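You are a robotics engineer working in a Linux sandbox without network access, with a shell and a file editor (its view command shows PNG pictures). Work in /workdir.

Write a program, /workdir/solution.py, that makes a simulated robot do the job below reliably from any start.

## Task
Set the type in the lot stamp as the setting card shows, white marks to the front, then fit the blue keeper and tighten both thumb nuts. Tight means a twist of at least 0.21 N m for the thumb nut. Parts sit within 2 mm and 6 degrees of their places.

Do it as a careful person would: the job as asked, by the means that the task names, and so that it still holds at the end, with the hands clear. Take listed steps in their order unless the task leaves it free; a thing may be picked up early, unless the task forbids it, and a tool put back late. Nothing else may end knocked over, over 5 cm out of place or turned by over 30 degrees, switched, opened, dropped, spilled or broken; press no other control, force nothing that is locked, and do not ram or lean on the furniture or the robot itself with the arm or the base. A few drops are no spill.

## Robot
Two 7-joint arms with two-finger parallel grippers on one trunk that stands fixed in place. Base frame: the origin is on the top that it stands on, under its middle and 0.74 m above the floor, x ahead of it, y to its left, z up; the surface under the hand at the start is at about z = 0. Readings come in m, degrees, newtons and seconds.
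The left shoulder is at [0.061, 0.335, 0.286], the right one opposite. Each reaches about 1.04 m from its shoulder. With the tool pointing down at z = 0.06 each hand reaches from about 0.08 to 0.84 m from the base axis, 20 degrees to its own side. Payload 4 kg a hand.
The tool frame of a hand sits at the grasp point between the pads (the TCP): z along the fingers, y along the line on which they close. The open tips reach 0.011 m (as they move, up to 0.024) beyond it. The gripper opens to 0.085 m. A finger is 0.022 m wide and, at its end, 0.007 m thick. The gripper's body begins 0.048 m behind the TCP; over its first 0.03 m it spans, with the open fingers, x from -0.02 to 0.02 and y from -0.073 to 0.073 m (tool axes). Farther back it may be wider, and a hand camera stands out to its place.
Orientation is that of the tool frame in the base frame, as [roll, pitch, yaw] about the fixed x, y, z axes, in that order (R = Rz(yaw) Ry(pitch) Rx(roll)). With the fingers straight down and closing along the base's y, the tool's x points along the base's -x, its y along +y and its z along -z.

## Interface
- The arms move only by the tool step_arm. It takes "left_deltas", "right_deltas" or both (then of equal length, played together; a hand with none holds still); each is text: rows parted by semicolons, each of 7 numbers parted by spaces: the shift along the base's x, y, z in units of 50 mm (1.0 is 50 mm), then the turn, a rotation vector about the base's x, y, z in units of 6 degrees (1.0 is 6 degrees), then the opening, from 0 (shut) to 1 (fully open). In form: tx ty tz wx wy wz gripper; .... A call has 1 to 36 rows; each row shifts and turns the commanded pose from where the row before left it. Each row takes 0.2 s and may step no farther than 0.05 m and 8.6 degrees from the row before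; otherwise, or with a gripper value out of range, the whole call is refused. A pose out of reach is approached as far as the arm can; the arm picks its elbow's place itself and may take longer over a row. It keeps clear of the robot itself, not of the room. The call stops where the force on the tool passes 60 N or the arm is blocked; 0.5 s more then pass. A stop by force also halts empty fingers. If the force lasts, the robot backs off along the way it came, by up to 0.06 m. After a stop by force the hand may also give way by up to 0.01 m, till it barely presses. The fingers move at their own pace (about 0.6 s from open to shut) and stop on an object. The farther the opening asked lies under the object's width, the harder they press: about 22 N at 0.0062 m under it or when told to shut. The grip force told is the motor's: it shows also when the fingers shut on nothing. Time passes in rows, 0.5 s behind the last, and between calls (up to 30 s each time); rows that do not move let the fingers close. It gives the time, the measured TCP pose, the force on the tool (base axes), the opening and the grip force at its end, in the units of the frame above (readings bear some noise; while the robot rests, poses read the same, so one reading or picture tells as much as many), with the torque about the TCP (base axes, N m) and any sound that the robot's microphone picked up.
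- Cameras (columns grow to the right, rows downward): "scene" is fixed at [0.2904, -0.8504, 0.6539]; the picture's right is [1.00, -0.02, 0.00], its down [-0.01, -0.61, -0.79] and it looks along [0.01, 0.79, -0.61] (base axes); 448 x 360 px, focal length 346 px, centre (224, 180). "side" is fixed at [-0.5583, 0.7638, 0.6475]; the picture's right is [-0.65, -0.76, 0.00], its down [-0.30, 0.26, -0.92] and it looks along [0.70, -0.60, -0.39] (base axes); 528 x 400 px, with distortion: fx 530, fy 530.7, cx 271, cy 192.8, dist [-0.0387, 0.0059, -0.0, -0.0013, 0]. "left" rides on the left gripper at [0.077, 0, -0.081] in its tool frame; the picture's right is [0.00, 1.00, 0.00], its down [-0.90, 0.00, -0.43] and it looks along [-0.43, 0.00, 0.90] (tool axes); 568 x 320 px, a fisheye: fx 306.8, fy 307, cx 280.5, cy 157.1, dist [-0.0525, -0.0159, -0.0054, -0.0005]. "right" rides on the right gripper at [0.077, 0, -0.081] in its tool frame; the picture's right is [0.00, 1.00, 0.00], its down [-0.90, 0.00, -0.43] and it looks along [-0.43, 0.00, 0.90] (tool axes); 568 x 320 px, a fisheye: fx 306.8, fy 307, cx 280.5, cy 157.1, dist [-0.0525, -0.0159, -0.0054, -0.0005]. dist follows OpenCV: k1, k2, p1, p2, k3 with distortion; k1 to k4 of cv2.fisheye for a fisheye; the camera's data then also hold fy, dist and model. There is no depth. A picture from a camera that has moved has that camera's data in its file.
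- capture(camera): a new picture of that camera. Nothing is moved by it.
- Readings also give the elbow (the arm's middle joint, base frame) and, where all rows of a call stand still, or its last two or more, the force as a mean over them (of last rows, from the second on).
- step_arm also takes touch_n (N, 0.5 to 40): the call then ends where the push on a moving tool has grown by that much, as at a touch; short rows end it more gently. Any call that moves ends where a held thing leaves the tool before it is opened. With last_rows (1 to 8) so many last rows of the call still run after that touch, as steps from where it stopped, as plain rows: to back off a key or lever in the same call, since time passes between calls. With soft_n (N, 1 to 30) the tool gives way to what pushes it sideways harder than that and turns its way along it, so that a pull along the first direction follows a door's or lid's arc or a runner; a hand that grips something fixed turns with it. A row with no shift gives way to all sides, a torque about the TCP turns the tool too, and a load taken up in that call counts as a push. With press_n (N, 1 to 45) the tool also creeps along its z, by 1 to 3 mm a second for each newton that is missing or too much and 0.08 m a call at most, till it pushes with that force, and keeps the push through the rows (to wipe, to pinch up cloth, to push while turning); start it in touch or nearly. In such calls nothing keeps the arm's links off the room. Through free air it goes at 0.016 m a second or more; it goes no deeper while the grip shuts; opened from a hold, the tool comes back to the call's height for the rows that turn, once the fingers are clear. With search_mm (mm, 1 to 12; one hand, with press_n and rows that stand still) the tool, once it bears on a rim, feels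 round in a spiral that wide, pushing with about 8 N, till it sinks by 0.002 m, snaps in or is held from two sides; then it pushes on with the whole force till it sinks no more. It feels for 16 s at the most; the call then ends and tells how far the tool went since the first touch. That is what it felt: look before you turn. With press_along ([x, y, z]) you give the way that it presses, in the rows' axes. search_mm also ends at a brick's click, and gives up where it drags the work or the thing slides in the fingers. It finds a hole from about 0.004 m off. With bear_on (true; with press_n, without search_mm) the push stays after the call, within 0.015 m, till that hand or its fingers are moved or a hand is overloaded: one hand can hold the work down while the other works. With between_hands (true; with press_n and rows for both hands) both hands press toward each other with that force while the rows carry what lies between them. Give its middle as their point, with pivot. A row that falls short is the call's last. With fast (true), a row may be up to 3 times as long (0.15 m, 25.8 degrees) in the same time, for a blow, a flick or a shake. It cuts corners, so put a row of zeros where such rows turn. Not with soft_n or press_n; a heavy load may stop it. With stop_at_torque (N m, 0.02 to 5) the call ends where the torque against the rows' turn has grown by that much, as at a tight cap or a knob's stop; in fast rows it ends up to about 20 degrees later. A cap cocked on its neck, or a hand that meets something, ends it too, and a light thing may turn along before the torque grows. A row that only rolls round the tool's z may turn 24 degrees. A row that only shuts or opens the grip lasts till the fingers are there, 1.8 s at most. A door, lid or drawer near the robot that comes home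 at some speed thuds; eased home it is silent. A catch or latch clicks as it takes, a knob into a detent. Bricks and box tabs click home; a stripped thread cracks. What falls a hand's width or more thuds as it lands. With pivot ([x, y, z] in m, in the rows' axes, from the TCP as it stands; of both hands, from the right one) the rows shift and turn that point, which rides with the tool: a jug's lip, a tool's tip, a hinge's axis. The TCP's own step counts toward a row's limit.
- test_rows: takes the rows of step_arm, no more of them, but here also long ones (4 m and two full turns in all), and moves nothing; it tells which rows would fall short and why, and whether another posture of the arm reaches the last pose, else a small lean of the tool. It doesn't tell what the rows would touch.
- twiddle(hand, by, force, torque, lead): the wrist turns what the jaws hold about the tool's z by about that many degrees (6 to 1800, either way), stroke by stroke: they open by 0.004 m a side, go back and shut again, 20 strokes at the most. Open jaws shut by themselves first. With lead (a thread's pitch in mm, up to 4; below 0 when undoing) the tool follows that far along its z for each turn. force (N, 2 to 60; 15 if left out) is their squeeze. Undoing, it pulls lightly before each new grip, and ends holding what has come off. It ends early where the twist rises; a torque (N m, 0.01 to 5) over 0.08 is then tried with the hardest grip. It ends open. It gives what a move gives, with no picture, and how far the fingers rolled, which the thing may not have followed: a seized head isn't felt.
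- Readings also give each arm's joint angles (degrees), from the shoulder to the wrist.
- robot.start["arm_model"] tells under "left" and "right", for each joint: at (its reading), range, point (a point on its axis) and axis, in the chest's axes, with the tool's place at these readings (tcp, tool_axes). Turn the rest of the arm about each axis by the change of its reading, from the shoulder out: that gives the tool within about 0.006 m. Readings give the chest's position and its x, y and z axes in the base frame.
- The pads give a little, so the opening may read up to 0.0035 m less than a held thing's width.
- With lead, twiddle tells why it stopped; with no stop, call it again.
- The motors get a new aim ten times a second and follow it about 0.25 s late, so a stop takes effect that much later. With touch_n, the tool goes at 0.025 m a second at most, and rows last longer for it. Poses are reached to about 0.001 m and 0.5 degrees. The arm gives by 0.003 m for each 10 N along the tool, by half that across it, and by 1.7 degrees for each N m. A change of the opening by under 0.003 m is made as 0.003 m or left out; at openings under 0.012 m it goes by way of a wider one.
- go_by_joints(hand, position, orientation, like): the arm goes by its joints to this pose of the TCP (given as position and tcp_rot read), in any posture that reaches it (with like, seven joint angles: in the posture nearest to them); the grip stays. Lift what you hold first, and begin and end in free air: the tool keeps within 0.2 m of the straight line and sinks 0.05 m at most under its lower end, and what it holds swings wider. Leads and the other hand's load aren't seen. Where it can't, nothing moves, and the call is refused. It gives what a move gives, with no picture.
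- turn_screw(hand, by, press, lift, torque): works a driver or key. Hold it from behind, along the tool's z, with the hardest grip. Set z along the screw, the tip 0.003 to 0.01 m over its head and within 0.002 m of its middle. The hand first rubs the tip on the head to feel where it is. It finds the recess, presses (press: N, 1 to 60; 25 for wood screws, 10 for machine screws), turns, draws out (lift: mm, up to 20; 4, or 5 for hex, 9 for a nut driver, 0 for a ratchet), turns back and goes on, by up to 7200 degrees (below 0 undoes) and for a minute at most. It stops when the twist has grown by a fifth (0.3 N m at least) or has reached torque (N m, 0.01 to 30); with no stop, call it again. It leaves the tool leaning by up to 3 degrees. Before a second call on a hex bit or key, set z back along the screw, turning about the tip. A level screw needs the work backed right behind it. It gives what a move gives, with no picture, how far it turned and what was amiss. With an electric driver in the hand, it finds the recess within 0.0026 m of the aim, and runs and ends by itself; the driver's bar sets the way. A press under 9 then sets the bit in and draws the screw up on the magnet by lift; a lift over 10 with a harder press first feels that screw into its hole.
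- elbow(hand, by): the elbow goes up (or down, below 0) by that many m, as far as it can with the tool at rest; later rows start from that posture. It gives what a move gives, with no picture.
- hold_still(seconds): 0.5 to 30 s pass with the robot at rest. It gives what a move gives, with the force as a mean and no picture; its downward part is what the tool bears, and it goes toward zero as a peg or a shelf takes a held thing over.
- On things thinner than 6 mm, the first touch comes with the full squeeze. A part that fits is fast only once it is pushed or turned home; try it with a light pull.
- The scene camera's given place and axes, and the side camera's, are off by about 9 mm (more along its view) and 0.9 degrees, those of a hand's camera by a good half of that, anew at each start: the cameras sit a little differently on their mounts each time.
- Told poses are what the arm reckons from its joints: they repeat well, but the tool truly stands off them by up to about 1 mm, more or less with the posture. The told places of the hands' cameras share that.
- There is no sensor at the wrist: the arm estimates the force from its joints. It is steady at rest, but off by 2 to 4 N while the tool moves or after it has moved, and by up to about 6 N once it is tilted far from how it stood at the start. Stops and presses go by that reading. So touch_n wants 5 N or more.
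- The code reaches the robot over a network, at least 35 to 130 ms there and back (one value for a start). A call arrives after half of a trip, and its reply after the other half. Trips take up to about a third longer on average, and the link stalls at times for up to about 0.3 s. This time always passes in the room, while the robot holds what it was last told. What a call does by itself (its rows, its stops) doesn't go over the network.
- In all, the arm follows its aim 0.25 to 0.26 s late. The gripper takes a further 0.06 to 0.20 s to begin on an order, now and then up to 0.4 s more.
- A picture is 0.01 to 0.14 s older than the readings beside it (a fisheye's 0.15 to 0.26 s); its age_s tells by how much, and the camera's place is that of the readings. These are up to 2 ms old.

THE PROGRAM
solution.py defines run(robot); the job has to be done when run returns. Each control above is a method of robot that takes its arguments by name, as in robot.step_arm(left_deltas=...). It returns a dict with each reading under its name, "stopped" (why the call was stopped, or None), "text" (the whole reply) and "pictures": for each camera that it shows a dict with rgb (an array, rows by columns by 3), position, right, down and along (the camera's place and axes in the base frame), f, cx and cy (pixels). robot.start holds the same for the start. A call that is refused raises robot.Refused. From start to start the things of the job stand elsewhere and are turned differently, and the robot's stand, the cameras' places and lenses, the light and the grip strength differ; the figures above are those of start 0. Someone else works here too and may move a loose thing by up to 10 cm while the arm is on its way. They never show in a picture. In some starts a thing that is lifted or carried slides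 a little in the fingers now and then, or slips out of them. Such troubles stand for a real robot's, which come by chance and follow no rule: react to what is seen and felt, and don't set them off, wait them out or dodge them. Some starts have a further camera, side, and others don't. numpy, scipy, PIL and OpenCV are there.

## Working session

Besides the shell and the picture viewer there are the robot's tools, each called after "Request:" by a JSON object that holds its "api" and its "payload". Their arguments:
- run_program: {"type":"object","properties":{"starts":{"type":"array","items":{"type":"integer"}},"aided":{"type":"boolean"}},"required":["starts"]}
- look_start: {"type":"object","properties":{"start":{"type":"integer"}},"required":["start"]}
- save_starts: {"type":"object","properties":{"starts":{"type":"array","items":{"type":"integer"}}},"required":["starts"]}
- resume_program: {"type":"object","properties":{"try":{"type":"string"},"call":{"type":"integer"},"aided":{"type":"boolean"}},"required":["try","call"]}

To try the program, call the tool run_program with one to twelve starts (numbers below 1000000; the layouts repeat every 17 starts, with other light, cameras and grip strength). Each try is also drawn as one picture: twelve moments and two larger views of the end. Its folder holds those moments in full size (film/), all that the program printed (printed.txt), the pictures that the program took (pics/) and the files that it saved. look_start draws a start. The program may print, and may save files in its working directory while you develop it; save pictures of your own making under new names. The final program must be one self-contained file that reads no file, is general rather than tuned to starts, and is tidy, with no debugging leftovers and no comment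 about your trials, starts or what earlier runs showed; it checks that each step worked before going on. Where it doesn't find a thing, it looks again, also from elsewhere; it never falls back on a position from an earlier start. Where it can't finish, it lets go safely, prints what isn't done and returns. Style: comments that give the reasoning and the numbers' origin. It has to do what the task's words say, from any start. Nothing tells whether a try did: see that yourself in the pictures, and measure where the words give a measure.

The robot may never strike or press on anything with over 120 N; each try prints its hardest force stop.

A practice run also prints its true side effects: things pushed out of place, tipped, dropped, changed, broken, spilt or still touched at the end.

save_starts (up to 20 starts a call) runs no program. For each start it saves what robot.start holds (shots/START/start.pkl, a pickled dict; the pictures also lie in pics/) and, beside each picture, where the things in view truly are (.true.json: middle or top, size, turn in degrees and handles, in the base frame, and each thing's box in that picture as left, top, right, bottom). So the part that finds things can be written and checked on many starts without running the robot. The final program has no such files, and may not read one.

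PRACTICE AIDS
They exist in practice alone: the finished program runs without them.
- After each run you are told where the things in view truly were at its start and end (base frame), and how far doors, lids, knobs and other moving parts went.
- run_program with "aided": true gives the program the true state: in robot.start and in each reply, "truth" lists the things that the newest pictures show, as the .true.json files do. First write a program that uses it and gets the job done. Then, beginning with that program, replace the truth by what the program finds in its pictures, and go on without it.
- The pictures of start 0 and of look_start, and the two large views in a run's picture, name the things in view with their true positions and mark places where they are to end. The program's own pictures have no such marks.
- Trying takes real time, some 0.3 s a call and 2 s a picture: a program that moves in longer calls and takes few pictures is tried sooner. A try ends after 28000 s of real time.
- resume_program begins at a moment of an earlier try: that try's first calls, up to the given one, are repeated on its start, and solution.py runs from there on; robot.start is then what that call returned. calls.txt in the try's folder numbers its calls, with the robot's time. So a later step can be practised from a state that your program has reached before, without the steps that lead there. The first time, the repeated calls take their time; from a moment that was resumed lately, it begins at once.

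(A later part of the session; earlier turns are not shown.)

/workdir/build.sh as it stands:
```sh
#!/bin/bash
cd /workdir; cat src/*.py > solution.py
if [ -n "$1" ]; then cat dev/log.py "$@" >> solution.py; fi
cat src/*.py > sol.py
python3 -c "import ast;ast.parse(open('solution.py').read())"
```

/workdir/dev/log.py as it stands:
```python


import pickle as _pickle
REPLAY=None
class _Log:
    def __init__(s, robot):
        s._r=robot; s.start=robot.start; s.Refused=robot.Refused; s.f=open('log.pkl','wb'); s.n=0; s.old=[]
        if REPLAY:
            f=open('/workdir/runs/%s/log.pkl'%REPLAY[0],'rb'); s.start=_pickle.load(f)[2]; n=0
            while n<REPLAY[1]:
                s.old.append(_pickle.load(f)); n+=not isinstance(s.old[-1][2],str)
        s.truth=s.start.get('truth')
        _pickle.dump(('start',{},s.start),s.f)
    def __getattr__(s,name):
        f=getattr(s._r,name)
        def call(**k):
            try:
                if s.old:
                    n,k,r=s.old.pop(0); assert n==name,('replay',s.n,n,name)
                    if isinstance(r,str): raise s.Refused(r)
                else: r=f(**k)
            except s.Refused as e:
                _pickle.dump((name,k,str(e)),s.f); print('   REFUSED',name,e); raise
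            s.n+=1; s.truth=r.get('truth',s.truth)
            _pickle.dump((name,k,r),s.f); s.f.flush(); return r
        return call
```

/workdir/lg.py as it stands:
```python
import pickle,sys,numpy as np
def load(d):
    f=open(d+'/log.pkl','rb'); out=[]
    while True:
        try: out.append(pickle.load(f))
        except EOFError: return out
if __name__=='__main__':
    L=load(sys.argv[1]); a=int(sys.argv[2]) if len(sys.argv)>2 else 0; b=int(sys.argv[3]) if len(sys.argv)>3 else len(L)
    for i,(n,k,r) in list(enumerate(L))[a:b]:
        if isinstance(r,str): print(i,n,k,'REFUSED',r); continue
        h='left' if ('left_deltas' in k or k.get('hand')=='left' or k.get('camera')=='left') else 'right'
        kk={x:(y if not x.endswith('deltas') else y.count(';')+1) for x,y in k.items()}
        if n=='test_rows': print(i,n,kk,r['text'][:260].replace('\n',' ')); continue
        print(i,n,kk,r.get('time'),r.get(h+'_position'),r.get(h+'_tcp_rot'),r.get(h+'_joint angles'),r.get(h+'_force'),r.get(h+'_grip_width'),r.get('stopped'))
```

Request:
{"api": "run_program", "payload": {"starts": [949004,10,1,5,2,12,15,9]}}

```text
start 949004: the program ran to its end; ended at 1719 s after 825 calls; force stops 0; side effects: none; picture: runs/070_start949004/film.png
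truly, at the start (base frame, m): letter p type middle [0.405, -0.388, 0.027], turned -90.0 degrees; figure seven type middle [0.405, 0.254, 0.027], turned -90.0 degrees; brass spacer middle [0.568, -0.452, 0.017], turned 98.0 degrees; figure two type middle [0.295, 0.212, 0.027], turned -90.0 degrees; figure five type middle [0.295, 0.086, 0.027], turned -90.0 degrees; figure four type middle [0.295, 0.128, 0.027], turned -90.0 degrees; figure three type middle [0.295, 0.17, 0.027], turned -90.0 degrees; brass spacer middle [0.494, -0.364, 0.017], turned -160.0 degrees; letter g type middle [0.405, 0.128, 0.027], turned -90.0 degrees; letter r type middle [0.405, -0.43, 0.027], turned -90.0 degrees; letter k type middle [0.405, -0.346, 0.027], turned -90.0 degrees; figure one type middle [0.295, 0.254, 0.027], turned -90.0 degrees; keeper plate middle [0.164, -0.148, 0.004], turned -46.0 degrees; thumb nut middle [0.28, -0.294, 0.008], turned -86.0 degrees; thumb nut middle [0.322, -0.485, 0.008], turned 126.0 degrees; setting card middle [0.596, -0.081, 0.133], turned -100.0 degrees
truly, at the end (base frame, m): letter p type middle [0.375, -0.224, 0.039], turned -91.0 degrees; figure seven type middle [0.375, -0.206, 0.039], turned -90.0 degrees; brass spacer middle [0.375, -0.189, 0.037], turned 90.0 degrees; figure two type middle [0.375, -0.173, 0.039], turned -90.0 degrees; figure five type middle [0.375, -0.156, 0.039], turned -90.0 degrees; figure four type middle [0.375, -0.139, 0.039], turned -90.0 degrees; figure three type middle [0.375, -0.122, 0.039], turned -90.0 degrees; brass spacer middle [0.375, -0.105, 0.037], turned -90.0 degrees; letter g type middle [0.375, -0.088, 0.039], turned -90.0 degrees; letter r type middle [0.375, -0.071, 0.039],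 turned -90.0 degrees; letter k type middle [0.375, -0.054, 0.039], turned -90.0 degrees; figure one type middle [0.375, -0.036, 0.039], turned -90.0 degrees; keeper plate middle [0.375, -0.13, 0.05], turned 90.0 degrees; thumb nut middle [0.375, -0.008, 0.062], turned 164.0 degrees; thumb nut middle [0.375, -0.252, 0.062], turned 18.0 degrees; type chase middle [0.375, -0.13, 0.033], turned -90.0 degrees
Trying again for pocket 2: the piece of type is not in its seat.
Trying again for pocket 3: the piece of type is not in its seat.
Trying again for pocket 10: ALARM shifted.
Trying again for pocket 10: the spacer is not in its seat.
Trying again for pocket 11: ALARM shifted.
Trying again for pocket 12: the piece of type is not in its seat.
Trying again for the keeper: ALARM shifted.
Trying again for the keeper: the keeper is not in its seat.
Trying again for the left thumb nut: ALARM shifted.
Trying again for the left thumb nut: the nut is not on its stud.
Trying again for the right thumb nut: the nut is not on its stud.
The stamp is set, the keeper is on and both nuts are tight.

start 10: the program ran to its end; ended at 1992 s after 964 calls; force stops 0; side effects: none; picture: runs/070_start10/film.png
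truly, at the start (base frame, m): letter p type middle [0.224, -0.066, 0.027], turned -135.0 degrees; figure seven type middle [0.678, 0.388, 0.027], turned -135.0 degrees; brass spacer middle [0.09, -0.063, 0.017], turned -131.0 degrees; figure two type middle [0.571, 0.436, 0.027], turned -135.0 degrees; figure five type middle [0.482, 0.347, 0.027], turned -135.0 degrees; figure four type middle [0.511, 0.377, 0.027], turned -135.0 degrees; figure three type middle [0.541, 0.406, 0.027], turned -135.0 degrees; brass spacer middle [0.12, -0.08, 0.01], turned 40.0 degrees; letter g type middle [0.589, 0.299, 0.027], turned -135.0 degrees; letter r type middle [0.194, -0.096, 0.027], turned -135.0 degrees; letter k type middle [0.254, -0.036, 0.027], turned -135.0 degrees; figure one type middle [0.6, 0.466, 0.027], turned -135.0 degrees; keeper plate middle [0.268, 0.386, 0.004], turned 9.0 degrees; thumb nut middle [0.211, 0.074, 0.008], turned -155.0 degrees; thumb nut middle [0.123, 0.069, 0.008], turned 55.0 degrees; setting card middle [0.49, -0.034, 0.133], turned -131.0 degrees
truly, at the end (base frame, m): letter p type middle [0.32, 0.072, 0.039], turned -135.0 degrees; figure seven type middle [0.331, 0.084, 0.039], turned -134.0 degrees; brass spacer middle [0.404, 0.156, 0.037], turned -135.0 degrees; figure two type middle [0.355, 0.108, 0.039], turned -134.0 degrees; figure five type middle [0.367, 0.12, 0.039], turned -135.0 degrees; figure four type middle [0.38, 0.132, 0.039], turned -135.0 degrees; figure three type middle [0.391, 0.144, 0.039], turned -135.0 degrees; brass spacer middle [0.344, 0.096, 0.037], turned 44.0 degrees; letter g type middle [0.416, 0.168, 0.039], turned -134.0 degrees; letter r type middle [0.428, 0.18, 0.039], turned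 -135.0 degrees; letter k type middle [0.44, 0.192, 0.039], turned -135.0 degrees; figure one type middle [0.452, 0.204, 0.039], turned -136.0 degrees; keeper plate middle [0.386, 0.138, 0.05], turned -135.0 degrees; thumb nut middle [0.299, 0.052, 0.062], turned 40.0 degrees; thumb nut middle [0.472, 0.224, 0.062], turned -106.0 degrees; type chase middle [0.385, 0.138, 0.033], turned -135.0 degrees
Trying again for pocket 9: the piece of type is not in its seat.
Trying again for pocket 10: the right arm finds no way to [0.302 0.196 0.15 ].
Trying again for pocket 10: the right arm finds no way to [0.303 0.197 0.15 ].
While freeing the hand: there is no place to put the spacer down.
While freeing the hand: there is no place to put the spacer down.
While freeing the hand: there is no place to put the spacer down.
Trying again for pocket 12: ALARM shifted.
Trying again for pocket 12: the piece of type is not in its seat.
Trying again for the keeper: the keeper does not go into its place.
Trying again for the keeper: the keeper is not in its seat.
Trying again for the left thumb nut: ALARM shifted.
Trying again for the left thumb nut: the nut is not on its stud.
Trying again for the right thumb nut: ALARM shifted.
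Trying again for the right thumb nut: the nut is not on its stud.
The stamp is set, the keeper is on and both nuts are tight.

start 1: the program ran to its end; ended at 1753 s after 815 calls; force stops 0; side effects: none; picture: runs/070_start1/film.png
truly, at the start (base frame, m): letter p type middle [0.355, -0.238, 0.027], turned -90.0 degrees; figure seven type middle [0.355, 0.404, 0.027], turned -90.0 degrees; brass spacer middle [0.273, -0.47, 0.017], turned 72.0 degrees; figure two type middle [0.245, 0.362, 0.027], turned -90.0 degrees; figure five type middle [0.245, 0.236, 0.027], turned -90.0 degrees; figure four type middle [0.245, 0.278, 0.027], turned -90.0 degrees; figure three type middle [0.245, 0.32, 0.027], turned -90.0 degrees; brass spacer middle [0.163, -0.267, 0.017], turned -56.0 degrees; letter g type middle [0.355, 0.278, 0.027], turned -90.0 degrees; letter r type middle [0.355, -0.28, 0.027], turned -90.0 degrees; letter k type middle [0.355, -0.196, 0.027], turned -90.0 degrees; figure one type middle [0.245, 0.404, 0.027], turned -90.0 degrees; keeper plate middle [0.142, 0.067, 0.004], turned 72.0 degrees; thumb nut middle [0.183, -0.113, 0.008], turned -79.0 degrees; thumb nut middle [0.231, -0.308, 0.008], turned 155.0 degrees; setting card middle [0.555, -0.096, 0.133], turned -91.0 degrees
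truly, at the end (base frame, m): letter p type middle [0.325, -0.073, 0.039], turned -90.0 degrees; figure seven type middle [0.325, -0.056, 0.039], turned -90.0 degrees; brass spacer middle [0.325, 0.046, 0.037], turned 90.0 degrees; figure two type middle [0.325, -0.022, 0.039], turned -90.0 degrees; figure five type middle [0.325, -0.005, 0.039], turned -90.0 degrees; figure four type middle [0.325, 0.012, 0.039], turned -90.0 degrees; figure three type middle [0.325, 0.029, 0.039], turned -90.0 degrees; brass spacer middle [0.325, -0.039, 0.037], turned -90.0 degrees; letter g type middle [0.325, 0.063, 0.039], turned -90.0 degrees; letter r type middle [0.325, 0.08, 0.039], turned -90.0 degrees; letter k type middle [0.325, 0.097, 0.039], turned -90.0 degrees; figure one type middle [0.325, 0.114, 0.039], turned -90.0 degrees; keeper plate middle [0.325, 0.02, 0.05], turned -90.0 degrees; thumb nut middle [0.325, 0.142, 0.062], turned 173.0 degrees; thumb nut middle [0.325, -0.102, 0.062], turned 44.0 degrees; type chase middle [0.325, 0.02, 0.033], turned -90.0 degrees
Trying again for pocket 1: ALARM shifted.
Trying again for pocket 2: the piece of type is not in its seat.
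Trying again for pocket 5: the spacer is not in its seat.
Trying again for pocket 9: ALARM shifted.
Trying again for pocket 12: the piece of type has slipped out of the fingers.
Trying again for pocket 12: the piece of type is not in its seat.
Trying again for the keeper: the keeper is not in its seat.
Trying again for the left thumb nut: the nut is not on its stud.
Trying again for the right thumb nut: the nut is not on its stud.
The stamp is set, the keeper is on and both nuts are tight.

start 5: the program ran to its end; ended at 1550 s after 701 calls; force stops 0; side effects: none; picture: runs/070_start5/film.png
truly, at the start (base frame, m): letter p type middle [0.405, -0.388, 0.027], turned -90.0 degrees; figure seven type middle [0.405, 0.254, 0.027], turned -90.0 degrees; brass spacer middle [0.371, -0.448, 0.017], turned -30.0 degrees; figure two type middle [0.295, 0.212, 0.027], turned -90.0 degrees; figure five type middle [0.295, 0.086, 0.027], turned -90.0 degrees; figure four type middle [0.295, 0.128, 0.027], turned -90.0 degrees; figure three type middle [0.295, 0.17, 0.027], turned -90.0 degrees; brass spacer middle [0.214, -0.314, 0.017], turned -148.0 degrees; letter g type middle [0.405, 0.128, 0.027], turned -90.0 degrees; letter r type middle [0.405, -0.43, 0.027], turned -90.0 degrees; letter k type middle [0.405, -0.346, 0.027], turned -90.0 degrees; figure one type middle [0.295, 0.254, 0.027], turned -90.0 degrees; keeper plate middle [0.263, -0.09, 0.004], turned -77.0 degrees; thumb nut middle [0.313, -0.3, 0.008], turned -66.0 degrees; thumb nut middle [0.32, -0.444, 0.008], turned -31.0 degrees; setting card middle [0.564, -0.029, 0.133], turned -84.0 degrees
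truly, at the end (base frame, m): letter p type middle [0.375, -0.224, 0.039], turned -90.0 degrees; figure seven type middle [0.375, -0.206, 0.039], turned -90.0 degrees; brass spacer middle [0.375, -0.105, 0.037], turned -90.0 degrees; figure two type middle [0.375, -0.172, 0.039], turned -90.0 degrees; figure five type middle [0.375, -0.155, 0.039], turned -91.0 degrees; figure four type middle [0.375, -0.138, 0.039], turned -90.0 degrees; figure three type middle [0.375, -0.121, 0.039], turned -90.0 degrees; brass spacer middle [0.375, -0.189, 0.037], turned 90.0 degrees; letter g type middle [0.375, -0.088, 0.039], turned -90.0 degrees; letter r type middle [0.375, -0.071, 0.039], turned -90.0 degrees; letter k type middle [0.375, -0.053, 0.039], turned -90.0 degrees; figure one type middle [0.375, -0.037, 0.039], turned -90.0 degrees; keeper plate middle [0.375, -0.129, 0.05], turned 90.0 degrees; thumb nut middle [0.375, -0.008, 0.062], turned 179.0 degrees; thumb nut middle [0.375, -0.252, 0.062], turned -144.0 degrees; type chase middle [0.375, -0.13, 0.033], turned -90.0 degrees
Trying again for pocket 1: the piece of type is not in its seat.
Trying again for pocket 5: ALARM shifted.
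Trying again for pocket 12: the piece of type is not in its seat.
Trying again for the keeper: the keeper is not in its seat.
Trying again for the left thumb nut: the nut is not on its stud.
Trying again for the right thumb nut: the nut is not on its stud.
The stamp is set, the keeper is on and both nuts are tight.

start 2: the program ran to its end; ended at 1361 s after 632 calls; force stops 0; side effects: none; picture: runs/070_start2/film.png
truly, at the start (base frame, m): letter p type middle [0.405, -0.288, 0.027], turned -90.0 degrees; figure seven type middle [0.405, 0.354, 0.027], turned -90.0 degrees; brass spacer middle [0.341, -0.463, 0.017], turned 83.0 degrees; figure two type middle [0.295, 0.312, 0.027], turned -90.0 degrees; figure five type middle [0.295, 0.186, 0.027], turned -90.0 degrees; figure four type middle [0.295, 0.228, 0.027], turned -90.0 degrees; figure three type middle [0.295, 0.27, 0.027], turned -90.0 degrees; brass spacer middle [0.484, -0.338, 0.017], turned 83.0 degrees; letter g type middle [0.405, 0.228, 0.027], turned -90.0 degrees; letter r type middle [0.405, -0.33, 0.027], turned -90.0 degrees; letter k type middle [0.405, -0.246, 0.027], turned -90.0 degrees; figure one type middle [0.295, 0.354, 0.027], turned -90.0 degrees; keeper plate middle [0.166, 0.009, 0.004], turned 84.0 degrees; thumb nut middle [0.278, -0.147, 0.008], turned -53.0 degrees; thumb nut middle [0.329, -0.236, 0.008], turned -44.0 degrees; setting card middle [0.563, 0.087, 0.133], turned -95.0 degrees
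truly, at the end (base frame, m): letter p type middle [0.375, -0.123, 0.039], turned -90.0 degrees; figure seven type middle [0.375, -0.107, 0.039], turned -90.0 degrees; brass spacer middle [0.375, -0.005, 0.037], turned -90.0 degrees; figure two type middle [0.375, -0.072, 0.039], turned -91.0 degrees; figure five type middle [0.375, -0.055, 0.039], turned -90.0 degrees; figure four type middle [0.375, -0.038, 0.039], turned -90.0 degrees; figure three type middle [0.375, -0.021, 0.039], turned -90.0 degrees; brass spacer middle [0.375, -0.089, 0.037], turned 90.0 degrees; letter g type middle [0.375, 0.013, 0.039], turned -90.0 degrees; letter r type middle [0.375, 0.03, 0.039], turned -90.0 degrees; letter k type middle [0.375, 0.047, 0.039], turned -90.0 degrees; figure one type middle [0.375, 0.063, 0.039], turned -90.0 degrees; keeper plate middle [0.375, -0.03, 0.05], turned -90.0 degrees; thumb nut middle [0.375, -0.152, 0.062], turned -174.0 degrees; thumb nut middle [0.375, 0.092, 0.062], turned -158.0 degrees; type chase middle [0.375, -0.03, 0.033], turned -90.0 degrees
Trying again for pocket 12: the piece of type is not in its seat.
Trying again for the keeper: ALARM shifted.
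Trying again for the keeper: the keeper is not in its seat.
Trying again for the left thumb nut: the nut is not on its stud.
Trying again for the right thumb nut: the nut is not on its stud.
The stamp is set, the keeper is on and both nuts are tight.

start 12: the program ran to its end; ended at 2025 s after 988 calls; force stops 0; side effects: none; picture: runs/070_start12/film.png
truly, at the start (base frame, m): letter p type middle [0.355, -0.388, 0.027], turned -90.0 degrees; figure seven type middle [0.355, 0.254, 0.027], turned -90.0 degrees; brass spacer middle [0.448, -0.362, 0.017], turned -30.0 degrees; figure two type middle [0.245, 0.212, 0.027], turned -90.0 degrees; figure five type middle [0.245, 0.086, 0.027], turned -90.0 degrees; figure four type middle [0.245, 0.128, 0.027], turned -90.0 degrees; figure three type middle [0.245, 0.17, 0.027], turned -90.0 degrees; brass spacer middle [0.289, -0.546, 0.017], turned 105.0 degrees; letter g type middle [0.355, 0.128, 0.027], turned -90.0 degrees; letter r type middle [0.355, -0.43, 0.027], turned -90.0 degrees; letter k type middle [0.355, -0.346, 0.027], turned -90.0 degrees; figure one type middle [0.245, 0.254, 0.027], turned -90.0 degrees; keeper plate middle [0.165, -0.11, 0.004], turned -71.0 degrees; thumb nut middle [0.141, -0.287, 0.008], turned -118.0 degrees; thumb nut middle [0.217, -0.463, 0.008], turned -82.0 degrees; setting card middle [0.569, -0.12, 0.133], turned -93.0 degrees
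truly, at the end (base frame, m): letter p type middle [0.325, -0.223, 0.039], turned -90.0 degrees; figure seven type middle [0.325, -0.206, 0.039], turned -90.0 degrees; brass spacer middle [0.325, -0.189, 0.037], turned 90.0 degrees; figure two type middle [0.325, -0.172, 0.039], turned -90.0 degrees; figure five type middle [0.325, -0.155, 0.039], turned -90.0 degrees; figure four type middle [0.325, -0.138, 0.039], turned -90.0 degrees; figure three type middle [0.325, -0.121, 0.039], turned -90.0 degrees; brass spacer middle [0.325, -0.104, 0.037], turned 90.0 degrees; letter g type middle [0.325, -0.088, 0.039], turned -90.0 degrees; letter r type middle [0.325, -0.07, 0.039], turned -90.0 degrees; letter k type middle [0.325, -0.053, 0.039], turned -90.0 degrees; figure one type middle [0.325, -0.036, 0.039], turned -90.0 degrees; keeper plate middle [0.325, -0.129, 0.05], turned 90.0 degrees; thumb nut middle [0.325, -0.008, 0.062], turned 123.0 degrees; thumb nut middle [0.325, -0.252, 0.062], turned 172.0 degrees; type chase middle [0.325, -0.13, 0.033], turned -90.0 degrees
Trying again for pocket 4: the piece of type has slipped out of the fingers.
Trying again for pocket 4: ALARM shifted.
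Trying again for pocket 4: the piece of type has slipped.
Trying again for pocket 9: the piece of type is not in its seat.
Trying again for pocket 10: the spacer is not in its seat.
Trying again for pocket 12: the piece of type is not in its seat.
Trying again for the keeper: ALARM shifted.
Trying again for the keeper: the keeper is not in its seat.
Trying again for the left thumb nut: ALARM shifted.
Trying again for the left thumb nut: the nut is not on its stud.
Trying again for the right thumb nut: ALARM shifted.
Trying again for the right thumb nut: the thumb nut has slipped out of the fingers.
Trying again for the right thumb nut: the nut is not on its stud.
The stamp is set, the keeper is on and both nuts are tight.

start 15: the program ran to its end; ended at 2564 s after 1495 calls; force stops 0; side effects: none; picture: runs/070_start15/film.png
truly, at the start (base frame, m): letter p type middle [0.405, -0.288, 0.027], turned -90.0 degrees; figure seven type middle [0.405, 0.354, 0.027], turned -90.0 degrees; brass spacer middle [0.214, -0.26, 0.017], turned -127.0 degrees; figure two type middle [0.295, 0.312, 0.027], turned -90.0 degrees; figure five type middle [0.295, 0.186, 0.027], turned -90.0 degrees; figure four type middle [0.295, 0.228, 0.027], turned -90.0 degrees; figure three type middle [0.295, 0.27, 0.027], turned -90.0 degrees; brass spacer middle [0.368, -0.533, 0.017], turned 165.0 degrees; letter g type middle [0.405, 0.228, 0.027], turned -90.0 degrees; letter r type middle [0.405, -0.33, 0.027], turned -90.0 degrees; letter k type middle [0.405, -0.246, 0.027], turned -90.0 degrees; figure one type middle [0.295, 0.354, 0.027], turned -90.0 degrees; keeper plate middle [0.209, -0.014, 0.004], turned 97.0 degrees; thumb nut middle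 [0.309, -0.23, 0.008], turned -116.0 degrees; thumb nut middle [0.318, -0.35, 0.008], turned 173.0 degrees; setting card middle [0.59, 0.033, 0.133], turned -100.0 degrees
truly, at the end (base frame, m): letter p type middle [0.374, -0.123, 0.039], turned -90.0 degrees; figure seven type middle [0.375, -0.106, 0.039], turned -90.0 degrees; brass spacer middle [0.373, -0.005, 0.037], turned 91.0 degrees; figure two type middle [0.374, -0.072, 0.039], turned -89.0 degrees; figure five type middle [0.374, -0.055, 0.039], turned -90.0 degrees; figure four type middle [0.374, -0.039, 0.039], turned -89.0 degrees; figure three type middle [0.374, -0.021, 0.039], turned -90.0 degrees; brass spacer middle [0.374, -0.089, 0.037], turned 90.0 degrees; letter g type middle [0.373, 0.013, 0.039], turned -89.0 degrees; letter r type middle [0.374, 0.03, 0.039], turned -90.0 degrees; letter k type middle [0.373, 0.047, 0.039], turned -89.0 degrees; figure one type middle [0.373, 0.064, 0.039], turned -90.0 degrees; keeper plate middle [0.374, -0.029, 0.059], turned -89.0 degrees; thumb nut middle [0.373, 0.092, 0.064], turned -70.0 degrees; thumb nut middle [0.318, -0.35, 0.008], turned 173.0 degrees; letter j type middle [0.405, 0.186, 0.027], turned -90.0 degrees
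 piece of type is not in its seat.
Trying again for the keeper: the keeper is not in its seat.
Trying again for the keeper: the keeper is not in its seat.
Trying again for the left thumb nut: the thumb nut does not go into its place.
Trying again for the left thumb nut: the chase is not in its place.
Trying again for the left thumb nut: the thumb nut does not go into its place.
Trying again for the left thumb nut: the thumb nut does not go into its place.
Trying again for the left thumb nut: the chase is not in its place.
Trying again for the left thumb nut: the chase is not in its place.
Trying again for the left thumb nut: the chase is not in its place.
Trying again for the left thumb nut: the chase is not in its place.
Trying again for the left thumb nut: the nut is not on its stud.
Trying again for the left thumb nut: the thumb nut does not come free.
Trying again for the left thumb nut: the thumb nut does not come free.
Trying again for the left thumb nut: the thumb nut does not come free.
Trying again for the left thumb nut: the thumb nut does not come free.
Trying again for the left thumb nut: the thumb nut does not come free.
Trying again for the left thumb nut: the thumb nut does not come free.
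Trying again for the left thumb nut: the thumb nut does not come free.
Trying again for the left thumb nut: the nut could not be turned: the jaws are shut, and hold nothing.
Trying again for the left thumb nut: the fingers did not close on the thumb nut.
Trying again for the left thumb nut: the fingers did not close on the thumb nut.
Trying again for the left thumb nut: the thumb nut is not in its place.
Trying again for the left thumb nut: the thumb nut is not in its place.
Trying again for the left thumb nut: the nut could not be turned: the jaws are shut, and hold nothing.
Trying again for the left thumb nut: the fingers did not close on the thumb nut.
Trying again for the left thumb nut: the thumb nut is not in its place.
Trying again for the left thumb nut: the thumb nut is not in its place.
Trying again for the left thumb nut: the thumb nut is not in its place.
Trying again for the left thumb nut: the fingers did not close on the thumb nut.
Trying again for the left thumb nut: the thumb nut does not come free.
Trying again for the left thumb nut: the thumb nut does not come free.
Trying again for the left thumb nut: the thumb nut does not come free.
Stopped, because the thumb nut could not be fitted. Not done: the left thumb nut, the right thumb nut.

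start 9: the program ran to its end; ended at 1691 s after 845 calls; force stops 0; side effects: none; picture: runs/070_start9/film.png
truly, at the start (base frame, m): letter p type middle [0.405, -0.238, 0.027], turned -90.0 degrees; figure seven type middle [0.405, 0.404, 0.027], turned -90.0 degrees; brass spacer middle [0.443, 0.013, 0.017], turned 113.0 degrees; figure two type middle [0.295, 0.362, 0.027], turned -90.0 degrees; figure five type middle [0.295, 0.236, 0.027], turned -90.0 degrees; figure four type middle [0.295, 0.278, 0.027], turned -90.0 degrees; figure three type middle [0.295, 0.32, 0.027], turned -90.0 degrees; brass spacer middle [0.284, -0.151, 0.017], turned 125.0 degrees; letter g type middle [0.405, 0.278, 0.027], turned -90.0 degrees; letter r type middle [0.405, -0.28, 0.027], turned -90.0 degrees; letter k type middle [0.405, -0.196, 0.027], turned -90.0 degrees; figure one type middle [0.295, 0.404, 0.027], turned -90.0 degrees; keeper plate middle [0.207, 0.044, 0.004], turned -70.0 degrees; thumb nut middle [0.234, -0.19, 0.008], turned -114.0 degrees; thumb nut middle [0.264, -0.269, 0.008], turned -61.0 degrees; setting card middle [0.619, -0.093, 0.133], turned -94.0 degrees
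truly, at the end (base frame, m): letter p type middle [0.375, -0.074, 0.039], turned -90.0 degrees; figure seven type middle [0.375, -0.056, 0.039], turned -90.0 degrees; brass spacer middle [0.375, 0.046, 0.037], turned 90.0 degrees; figure two type middle [0.375, -0.022, 0.039], turned -90.0 degrees; figure five type middle [0.375, -0.006, 0.039], turned -90.0 degrees; figure four type middle [0.375, 0.012, 0.039], turned -90.0 degrees; figure three type middle [0.375, 0.029, 0.039], turned -89.0 degrees; brass spacer middle [0.375, -0.04, 0.037], turned 90.0 degrees; letter g type middle [0.375, 0.063, 0.039], turned -90.0 degrees; letter r type middle [0.375, 0.079, 0.039], turned -90.0 degrees; letter k type middle [0.375, 0.097, 0.039], turned -90.0 degrees; figure one type middle [0.375, 0.113, 0.039], turned -90.0 degrees; keeper plate middle [0.375, 0.02, 0.05], turned 90.0 degrees; thumb nut middle [0.375, 0.142, 0.062], turned 136.0 degrees; thumb nut middle [0.375, -0.102, 0.062], turned 160.0 degrees; type chase middle [0.375, 0.02, 0.033], turned -90.0 degrees
Trying again for pocket 4: ALARM shifted.
Trying again for pocket 7: the piece of type has slipped.
Trying again for pocket 9: the piece of type is not in its seat.
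Trying again for pocket 11: the piece of type is not in its seat.
Trying again for pocket 12: ALARM shifted.
Trying again for pocket 12: the piece of type is not in its seat.
Trying again for the keeper: the keeper has slipped out of the fingers.
Trying again for the keeper: the keeper is not in its seat.
Trying again for the left thumb nut: ALARM shifted.
Trying again for the left thumb nut: the nut is not on its stud.
Trying again for the right thumb nut: ALARM shifted.
Trying again for the right thumb nut: the nut is not on its stud.
The stamp is set, the keeper is on and both nuts are tight.
```

```bash
cd /workdir; ./build.sh >/dev/null; grep -n -A62 -m1 "== the keeper" runs/070_start15/trace.txt | cut -c1-190; echo; grep -h -A1 " insert (.* 4[0-9]\.[0-9]|\| insert (.* 5[0-9]\.[0-9]|" runs/0[5-7]*/trace.txt | grep insert | awk '{print $6}' | cut -d'|' -f1 | sort -n | uniq -c | tr '\n' ' '
```

```text
179: 856.2 #511 next_move == the keeper keeper right 0/0 
180- 862.8 #515 confirm True (-15.6 -165.7 0.0|-173.2 0.0) sup 0.88 like 0.98
181- 867.1 #519 confirm True (-15.7 -165.3 0.0|-173.2 0.0) sup 0.83 like 0.97
182- 871.9 #522 lift hold (0.1 -0.0 -23.8|0.0 -0.1 0.0) w 44.1
183- 879.9 #526 sight_load (0.4 0.7 102.9|0.2 0.2) hold (0.1 0.1 -23.8|0.0 0.1 0.1) sup 0.76 like 0.98
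184- 879.9 #526 sight_seat sup  chase (375.2, -29.8, -89.92)
185- 882.5 #529 sight_load (0.0 -0.3 69.8|0.2 0.3) hold (0.1 0.1 -23.8|0.0 0.2 0.1) sup 0.75 like 0.98
186- 882.5 #529 sight_seat sup  chase (375.2, -29.8, -89.92)
187- 885.5 #530 insert (-0.0 -0.0 53.4|0.0 0.1) F [0.3, -1.7, -0.5]
188- 889.5 #534 ALARM seat
189- 889.5 #534 >>> Trying again for the keeper: the keeper is not in its seat.
190- 890.5 #535 free_hand 
191- 896.1 #539 ALARM seated
192- 896.1 #539 is_seated 
193- 898.9 #543 confirm True (0.4 1.4 46.0|-0.7 0.0) sup 0.71 like 0.98
194- 898.9 #543 recover 
195- 902.0 #547 locate_chase sup 0.58 0.60 0.61 0.60 (375.0, -30.7, -90.14)
196- 902.0 #547 next_move == the keeper keeper right 0/0 
197- 908.6 #551 confirm True (0.7 0.3 46.0|-0.0 0.0) sup 0.67 like 0.96
198- 912.5 #555 confirm False (0.7 0.3 46.0|-0.0 0.0) sup 0.52 like 
199- 916.4 #558 lift hold (0.2 -0.0 -23.0|0.0 -0.0 0.0) w 44.1
200- 919.4 #562 sight_load (0.4 0.0 102.5|-0.1 0.3) hold (0.2 0.1 -23.0|0.0 -0.3 0.1) sup 0.65 0.56 0.55 0.41 like 0.94
201- 919.4 #562 sight_seat sup  chase (375.0, -30.7, -90.14)
202- 922.1 #565 sight_load (0.4 0.3 70.7|-0.3 0.5) hold (0.2 0.2 -23.0|-0.0 -0.5 -0.1) sup 0.62 like 0.96
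203- 922.1 #565 sight_seat sup  chase (375.0, -30.7, -90.14)
204- 926.2 #566 insert (0.4 0.4 46.4|0.0 0.4) F [2.3, -2.1, -0.6]
205- 930.1 #570 confirm False (0.0 0.0 46.0|-0.0 0.0) sup 0.54 like 
206- 930.1 #570 >>> Trying again for the keeper: the keeper is not in its seat.
207- 931.3 #571 free_hand 
208- 936.9 #575 confirm True (-0.9 1.7 46.0|-0.3 0.0) sup 0.73 like 0.97
209- 936.9 #575 is_seated True
210- 936.9 #575 recover True
211- 936.9 #575 next_move == the left thumb nut thumb nut right 0/0 
212- 945.7 #579 confirm True (198.9 -65.8 0.0|87.7 0.0) sup 0.98 0.53 like 0.99
213- 949.8 #583 confirm True (199.4 -65.6 0.0|87.8 0.0) sup 0.98 0.30 like 1.00
214- 954.3 #586 lift hold (-0.7 -0.0 -31.6|0.0 -0.0 0.0) w 27.7
215- 960.5 #590 sight_load (-122.6 -0.0 93.4|0.2 0.2) hold (-0.7 -0.1 -31.6|0.0 -0.2 0.0) sup 0.98 like 1.00
216- 960.5 #590 find_stud [-5.  -0.5  0. ]
217- 960.5 #590 sight_seat sup  chase (374.5, -25.7, -90.14)
218- 962.9 #593 sight_load (-121.2 0.5 69.3|0.2 0.4) hold (-0.7 -0.1 -31.6|-0.0 -0.4 0.0) sup 0.98 like 1.00
219- 971.0 #595 wiggle 0.0014 (-122.7 0.9 66.0|-0.1 0.0)
220- 973.7 #599 sight_load (-122.6 -0.3 70.1|-0.1 0.3) hold (-0.7 -0.0 -31.6|-0.0 -0.5 0.0) sup 1.00 like 1.00
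221- 982.1 #601 wiggle 0.0028 (-122.6 -0.5 65.7|-0.3 0.2)
222- 982.1 #601 insert TROUBLE the thumb nut does not go into its place
223- 982.1 #601 >>> Trying again for the left thumb nut: the thumb nut does not go into its place.
224- 997.0 #610 put_down 
225- 998.9 #611 free_hand 
226-1010.5 #616 locate_chase sup 0.63 0.76 0.76 0.60 (379.7, -21.2, -91.92)
227-1017.5 #620 confirm True (-111.4 -108.1 0.0|1.1 0.0) sup 1.00 0.54 like 0.98
228-1017.5 #620 recover 
229-1017.5 #620 next_move == the left thumb nut thumb nut right 0/0 
230-1020.4 #624 confirm True (-111.3 -108.0 0.0|1.1 0.0) sup 1.00 0.59 like 1.00
231-1024.5 #628 confirm True (-111.8 -108.1 0.0|0.8 0.0) sup 1.00 0.29 like 1.00
232-1029.3 #631 lift hold (-0.9 -0.0 -31.4|0.0 0.1 -0.0) w 27.7
233-1033.1 #635 sight_load (-122.2 0.4 93.5|0.1 0.3) hold (-0.6 0.1 -31.4|0.0 -0.1 -0.0) sup 0.98 like 1.00
234-1033.1 #635 find_stud None
235-1033.1 #635 sight_seat TROUBLE the chase is not in its place
236-1033.1 #635 insert TROUBLE the chase is not in its place
237-1033.1 #635 >>> Trying again for the left thumb nut: the chase is not in its place.
238-1047.4 #644 put_down 
239-1049.4 #645 free_hand 
240-1055.0 #649 locate_chase sup 0.59 0.74 0.74 0.58 (379.4, -21.3, -91.8)
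241-1061.9 #653 confirm True (-120.3 -100.0 0.0|0.2 0.0) sup 1.00 0.56 like 0.97

      2 45.7       1 45.8       2 46.0      10 46.1      10 46.2       6 46.3      15 46.4       7 46.5       3 46.6       3 46.7       2 46.8       1 46.9       1 47.0       1 47.4       1 53.0       1 53.4 
```

```bash
cd /workdir; grep -B4 -A4 " insert (.* 53\.0|" runs/0[5-7]*/trace.txt | cut -c1-200; python3 lg.py runs/070_start15 527 535 | cut -c1-260; python3 lg.py runs/070_start15 563 571 | cut -c1-260; python3 - <<'E'
import lg,cv2,numpy as np
L=lg.load('runs/070_start15'); ims=[]
for i in (519,529,534,539,547,555,562,565,570,575,590,616):
    im=np.ascontiguousarray(list(L[i][2]['pictures'].values())[0]['rgb'][...,::-1]); cv2.putText(im,str(i),(30,20),0,.6,(0,0,255),2); ims.append(im)
cv2.imwrite('m.png',np.vstack([np.hstack(ims[i:i+3]) for i in range(0,len(ims),3)]))
E
```

```text
runs/070_start12/trace.txt-1292.1 #781 find_stud [-0.7  0.   0. ]
runs/070_start12/trace.txt-1292.1 #781 sight_seat sup  chase (325.0, -127.9, -89.97)
runs/070_start12/trace.txt-1294.5 #784 sight_load (-122.3 -0.2 70.4|-0.0 0.2) hold (-0.3 -0.6 -31.8|-0.0 -0.1 0.0) sup 0.81 like 1.00
runs/070_start12/trace.txt-1302.7 #786 wiggle 0.0014 (-121.0 -0.7 61.3|-0.0 0.2)
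runs/070_start12/trace.txt:1304.9 #787 insert (-123.1 -0.9 53.0|0.2 0.3) F [-2.6, 0.9, 0.2]
runs/070_start12/trace.txt-1364.8 #788 call right twiddle (900, 0.15, 800.0, [0.3244, -0.0075, 0.0819]) 
runs/070_start12/trace.txt-1365.9 #790 sight_nut True (-122.0 0.0 59.0|-0.0 0.0) sup 0.56 0.70 0.63 0.54 like 1.00
runs/070_start12/trace.txt-1438.5 #792 call right twiddle (900, 0.15, 900.0, [0.3238, -0.0079, 0.0871]) 
runs/070_start12/trace.txt-1439.7 #794 sight_nut True (-122.0 0.0 56.4|-0.0 0.0) sup 0.58 0.23 0.07 0.14 like 1.00
527 step_arm {'right_deltas': 4} 881.3 [0.3748, -0.0291, 0.0933] [179.8, -0.1, -89.8] [1.5, 68.6, -85.9, 104.2, 69.9, 81.1, 166.9] [1.7, -3.1, -1.3] 0.0441 None
528 hold_still {'seconds': 0.6} 882.5 [0.3749, -0.0298, 0.0936] [179.9, 0.0, -89.8] [1.3, 68.5, -85.9, 104.3, 69.8, 81.1, 166.9] [2.5, -2.6, -1.9] 0.0441 None
529 capture {'camera': 'right'} None None None None None None None
530 step_arm {'right_deltas': 15, 'touch_n': 10.0} 885.5 [0.3751, -0.0297, 0.0772] [180.0, -0.1, -90.0] [1.7, 69.7, -84.2, 105.1, 71.5, 79.6, 166.0] [0.3, -1.7, -0.5] 0.0441 stopped in row 12 (right hand): the force on the tool changed by as much as was asked;
531 step_arm {'right_deltas': 3} 887.0 [0.3751, -0.0297, 0.0771] [180.0, -0.1, -90.0] [1.7, 69.6, -84.2, 105.1, 71.5, 79.6, 166.0] [0.9, -3.6, 3.0] 0.0555 None
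532 step_arm {'right_deltas': 4} 888.4 [0.3746, -0.0303, 0.1071] [180.0, -0.1, -90.0] [1.1, 66.8, -86.4, 103.7, 68.1, 81.5, 167.6] [1.9, -1.2, 1.7] 0.0555 None
533 hold_still {'seconds': 0.6} 889.5 [0.3745, -0.0301, 0.1069] [180.0, -0.1, -90.0] [1.2, 66.8, -86.4, 103.7, 68.1, 81.5, 167.6] [1.8, -1.2, 1.8] 0.0555 None
534 capture {'camera': 'right'} None None None None None None None
563 step_arm {'right_deltas': 4} 921.0 [0.3749, -0.0307, 0.0932] [-180.0, 0.0, -90.3] [1.3, 66.6, -83.8, 104.6, 68.6, 78.7, 167.3] [0.5, -1.5, -0.5] 0.0441 None
564 hold_still {'seconds': 0.6} 922.1 [0.3751, -0.0309, 0.0937] [-179.9, 0.0, -90.3] [1.3, 66.6, -83.8, 104.6, 68.6, 78.8, 167.3] [0.5, -1.5, -0.5] 0.0441 None
565 capture {'camera': 'right'} None None None None None None None
566 step_arm {'right_deltas': 16, 'touch_n': 10.0} 926.2 [0.3752, -0.0309, 0.0694] [180.0, 0.1, -90.0] [1.6, 69.0, -82.1, 105.7, 71.5, 77.2, 166.2] [2.3, -2.1, -0.6] 0.0441 stopped in row 16 (right hand): the force on the tool changed by as much as was asked; 
567 step_arm {'right_deltas': 3} 927.6 [0.3752, -0.031, 0.0694] [179.9, 0.6, -90.0] [1.2, 69.1, -82.3, 106.0, 71.6, 76.8, 166.3] [1.9, -3.5, 4.9] 0.0551 None
568 step_arm {'right_deltas': 4} 928.9 [0.3751, -0.0308, 0.0993] [179.9, 0.6, -90.0] [0.7, 66.3, -84.6, 104.6, 68.1, 78.8, 167.9] [0.6, -1.5, 2.0] 0.0551 None
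569 hold_still {'seconds': 0.6} 930.1 [0.375, -0.0309, 0.0991] [179.9, 0.5, -90.0] [0.7, 66.3, -84.6, 104.6, 68.1, 78.8, 167.9] [0.5, -1.4, 2.0] 0.0551 None
570 capture {'camera': 'right'} None None None None None None None
```

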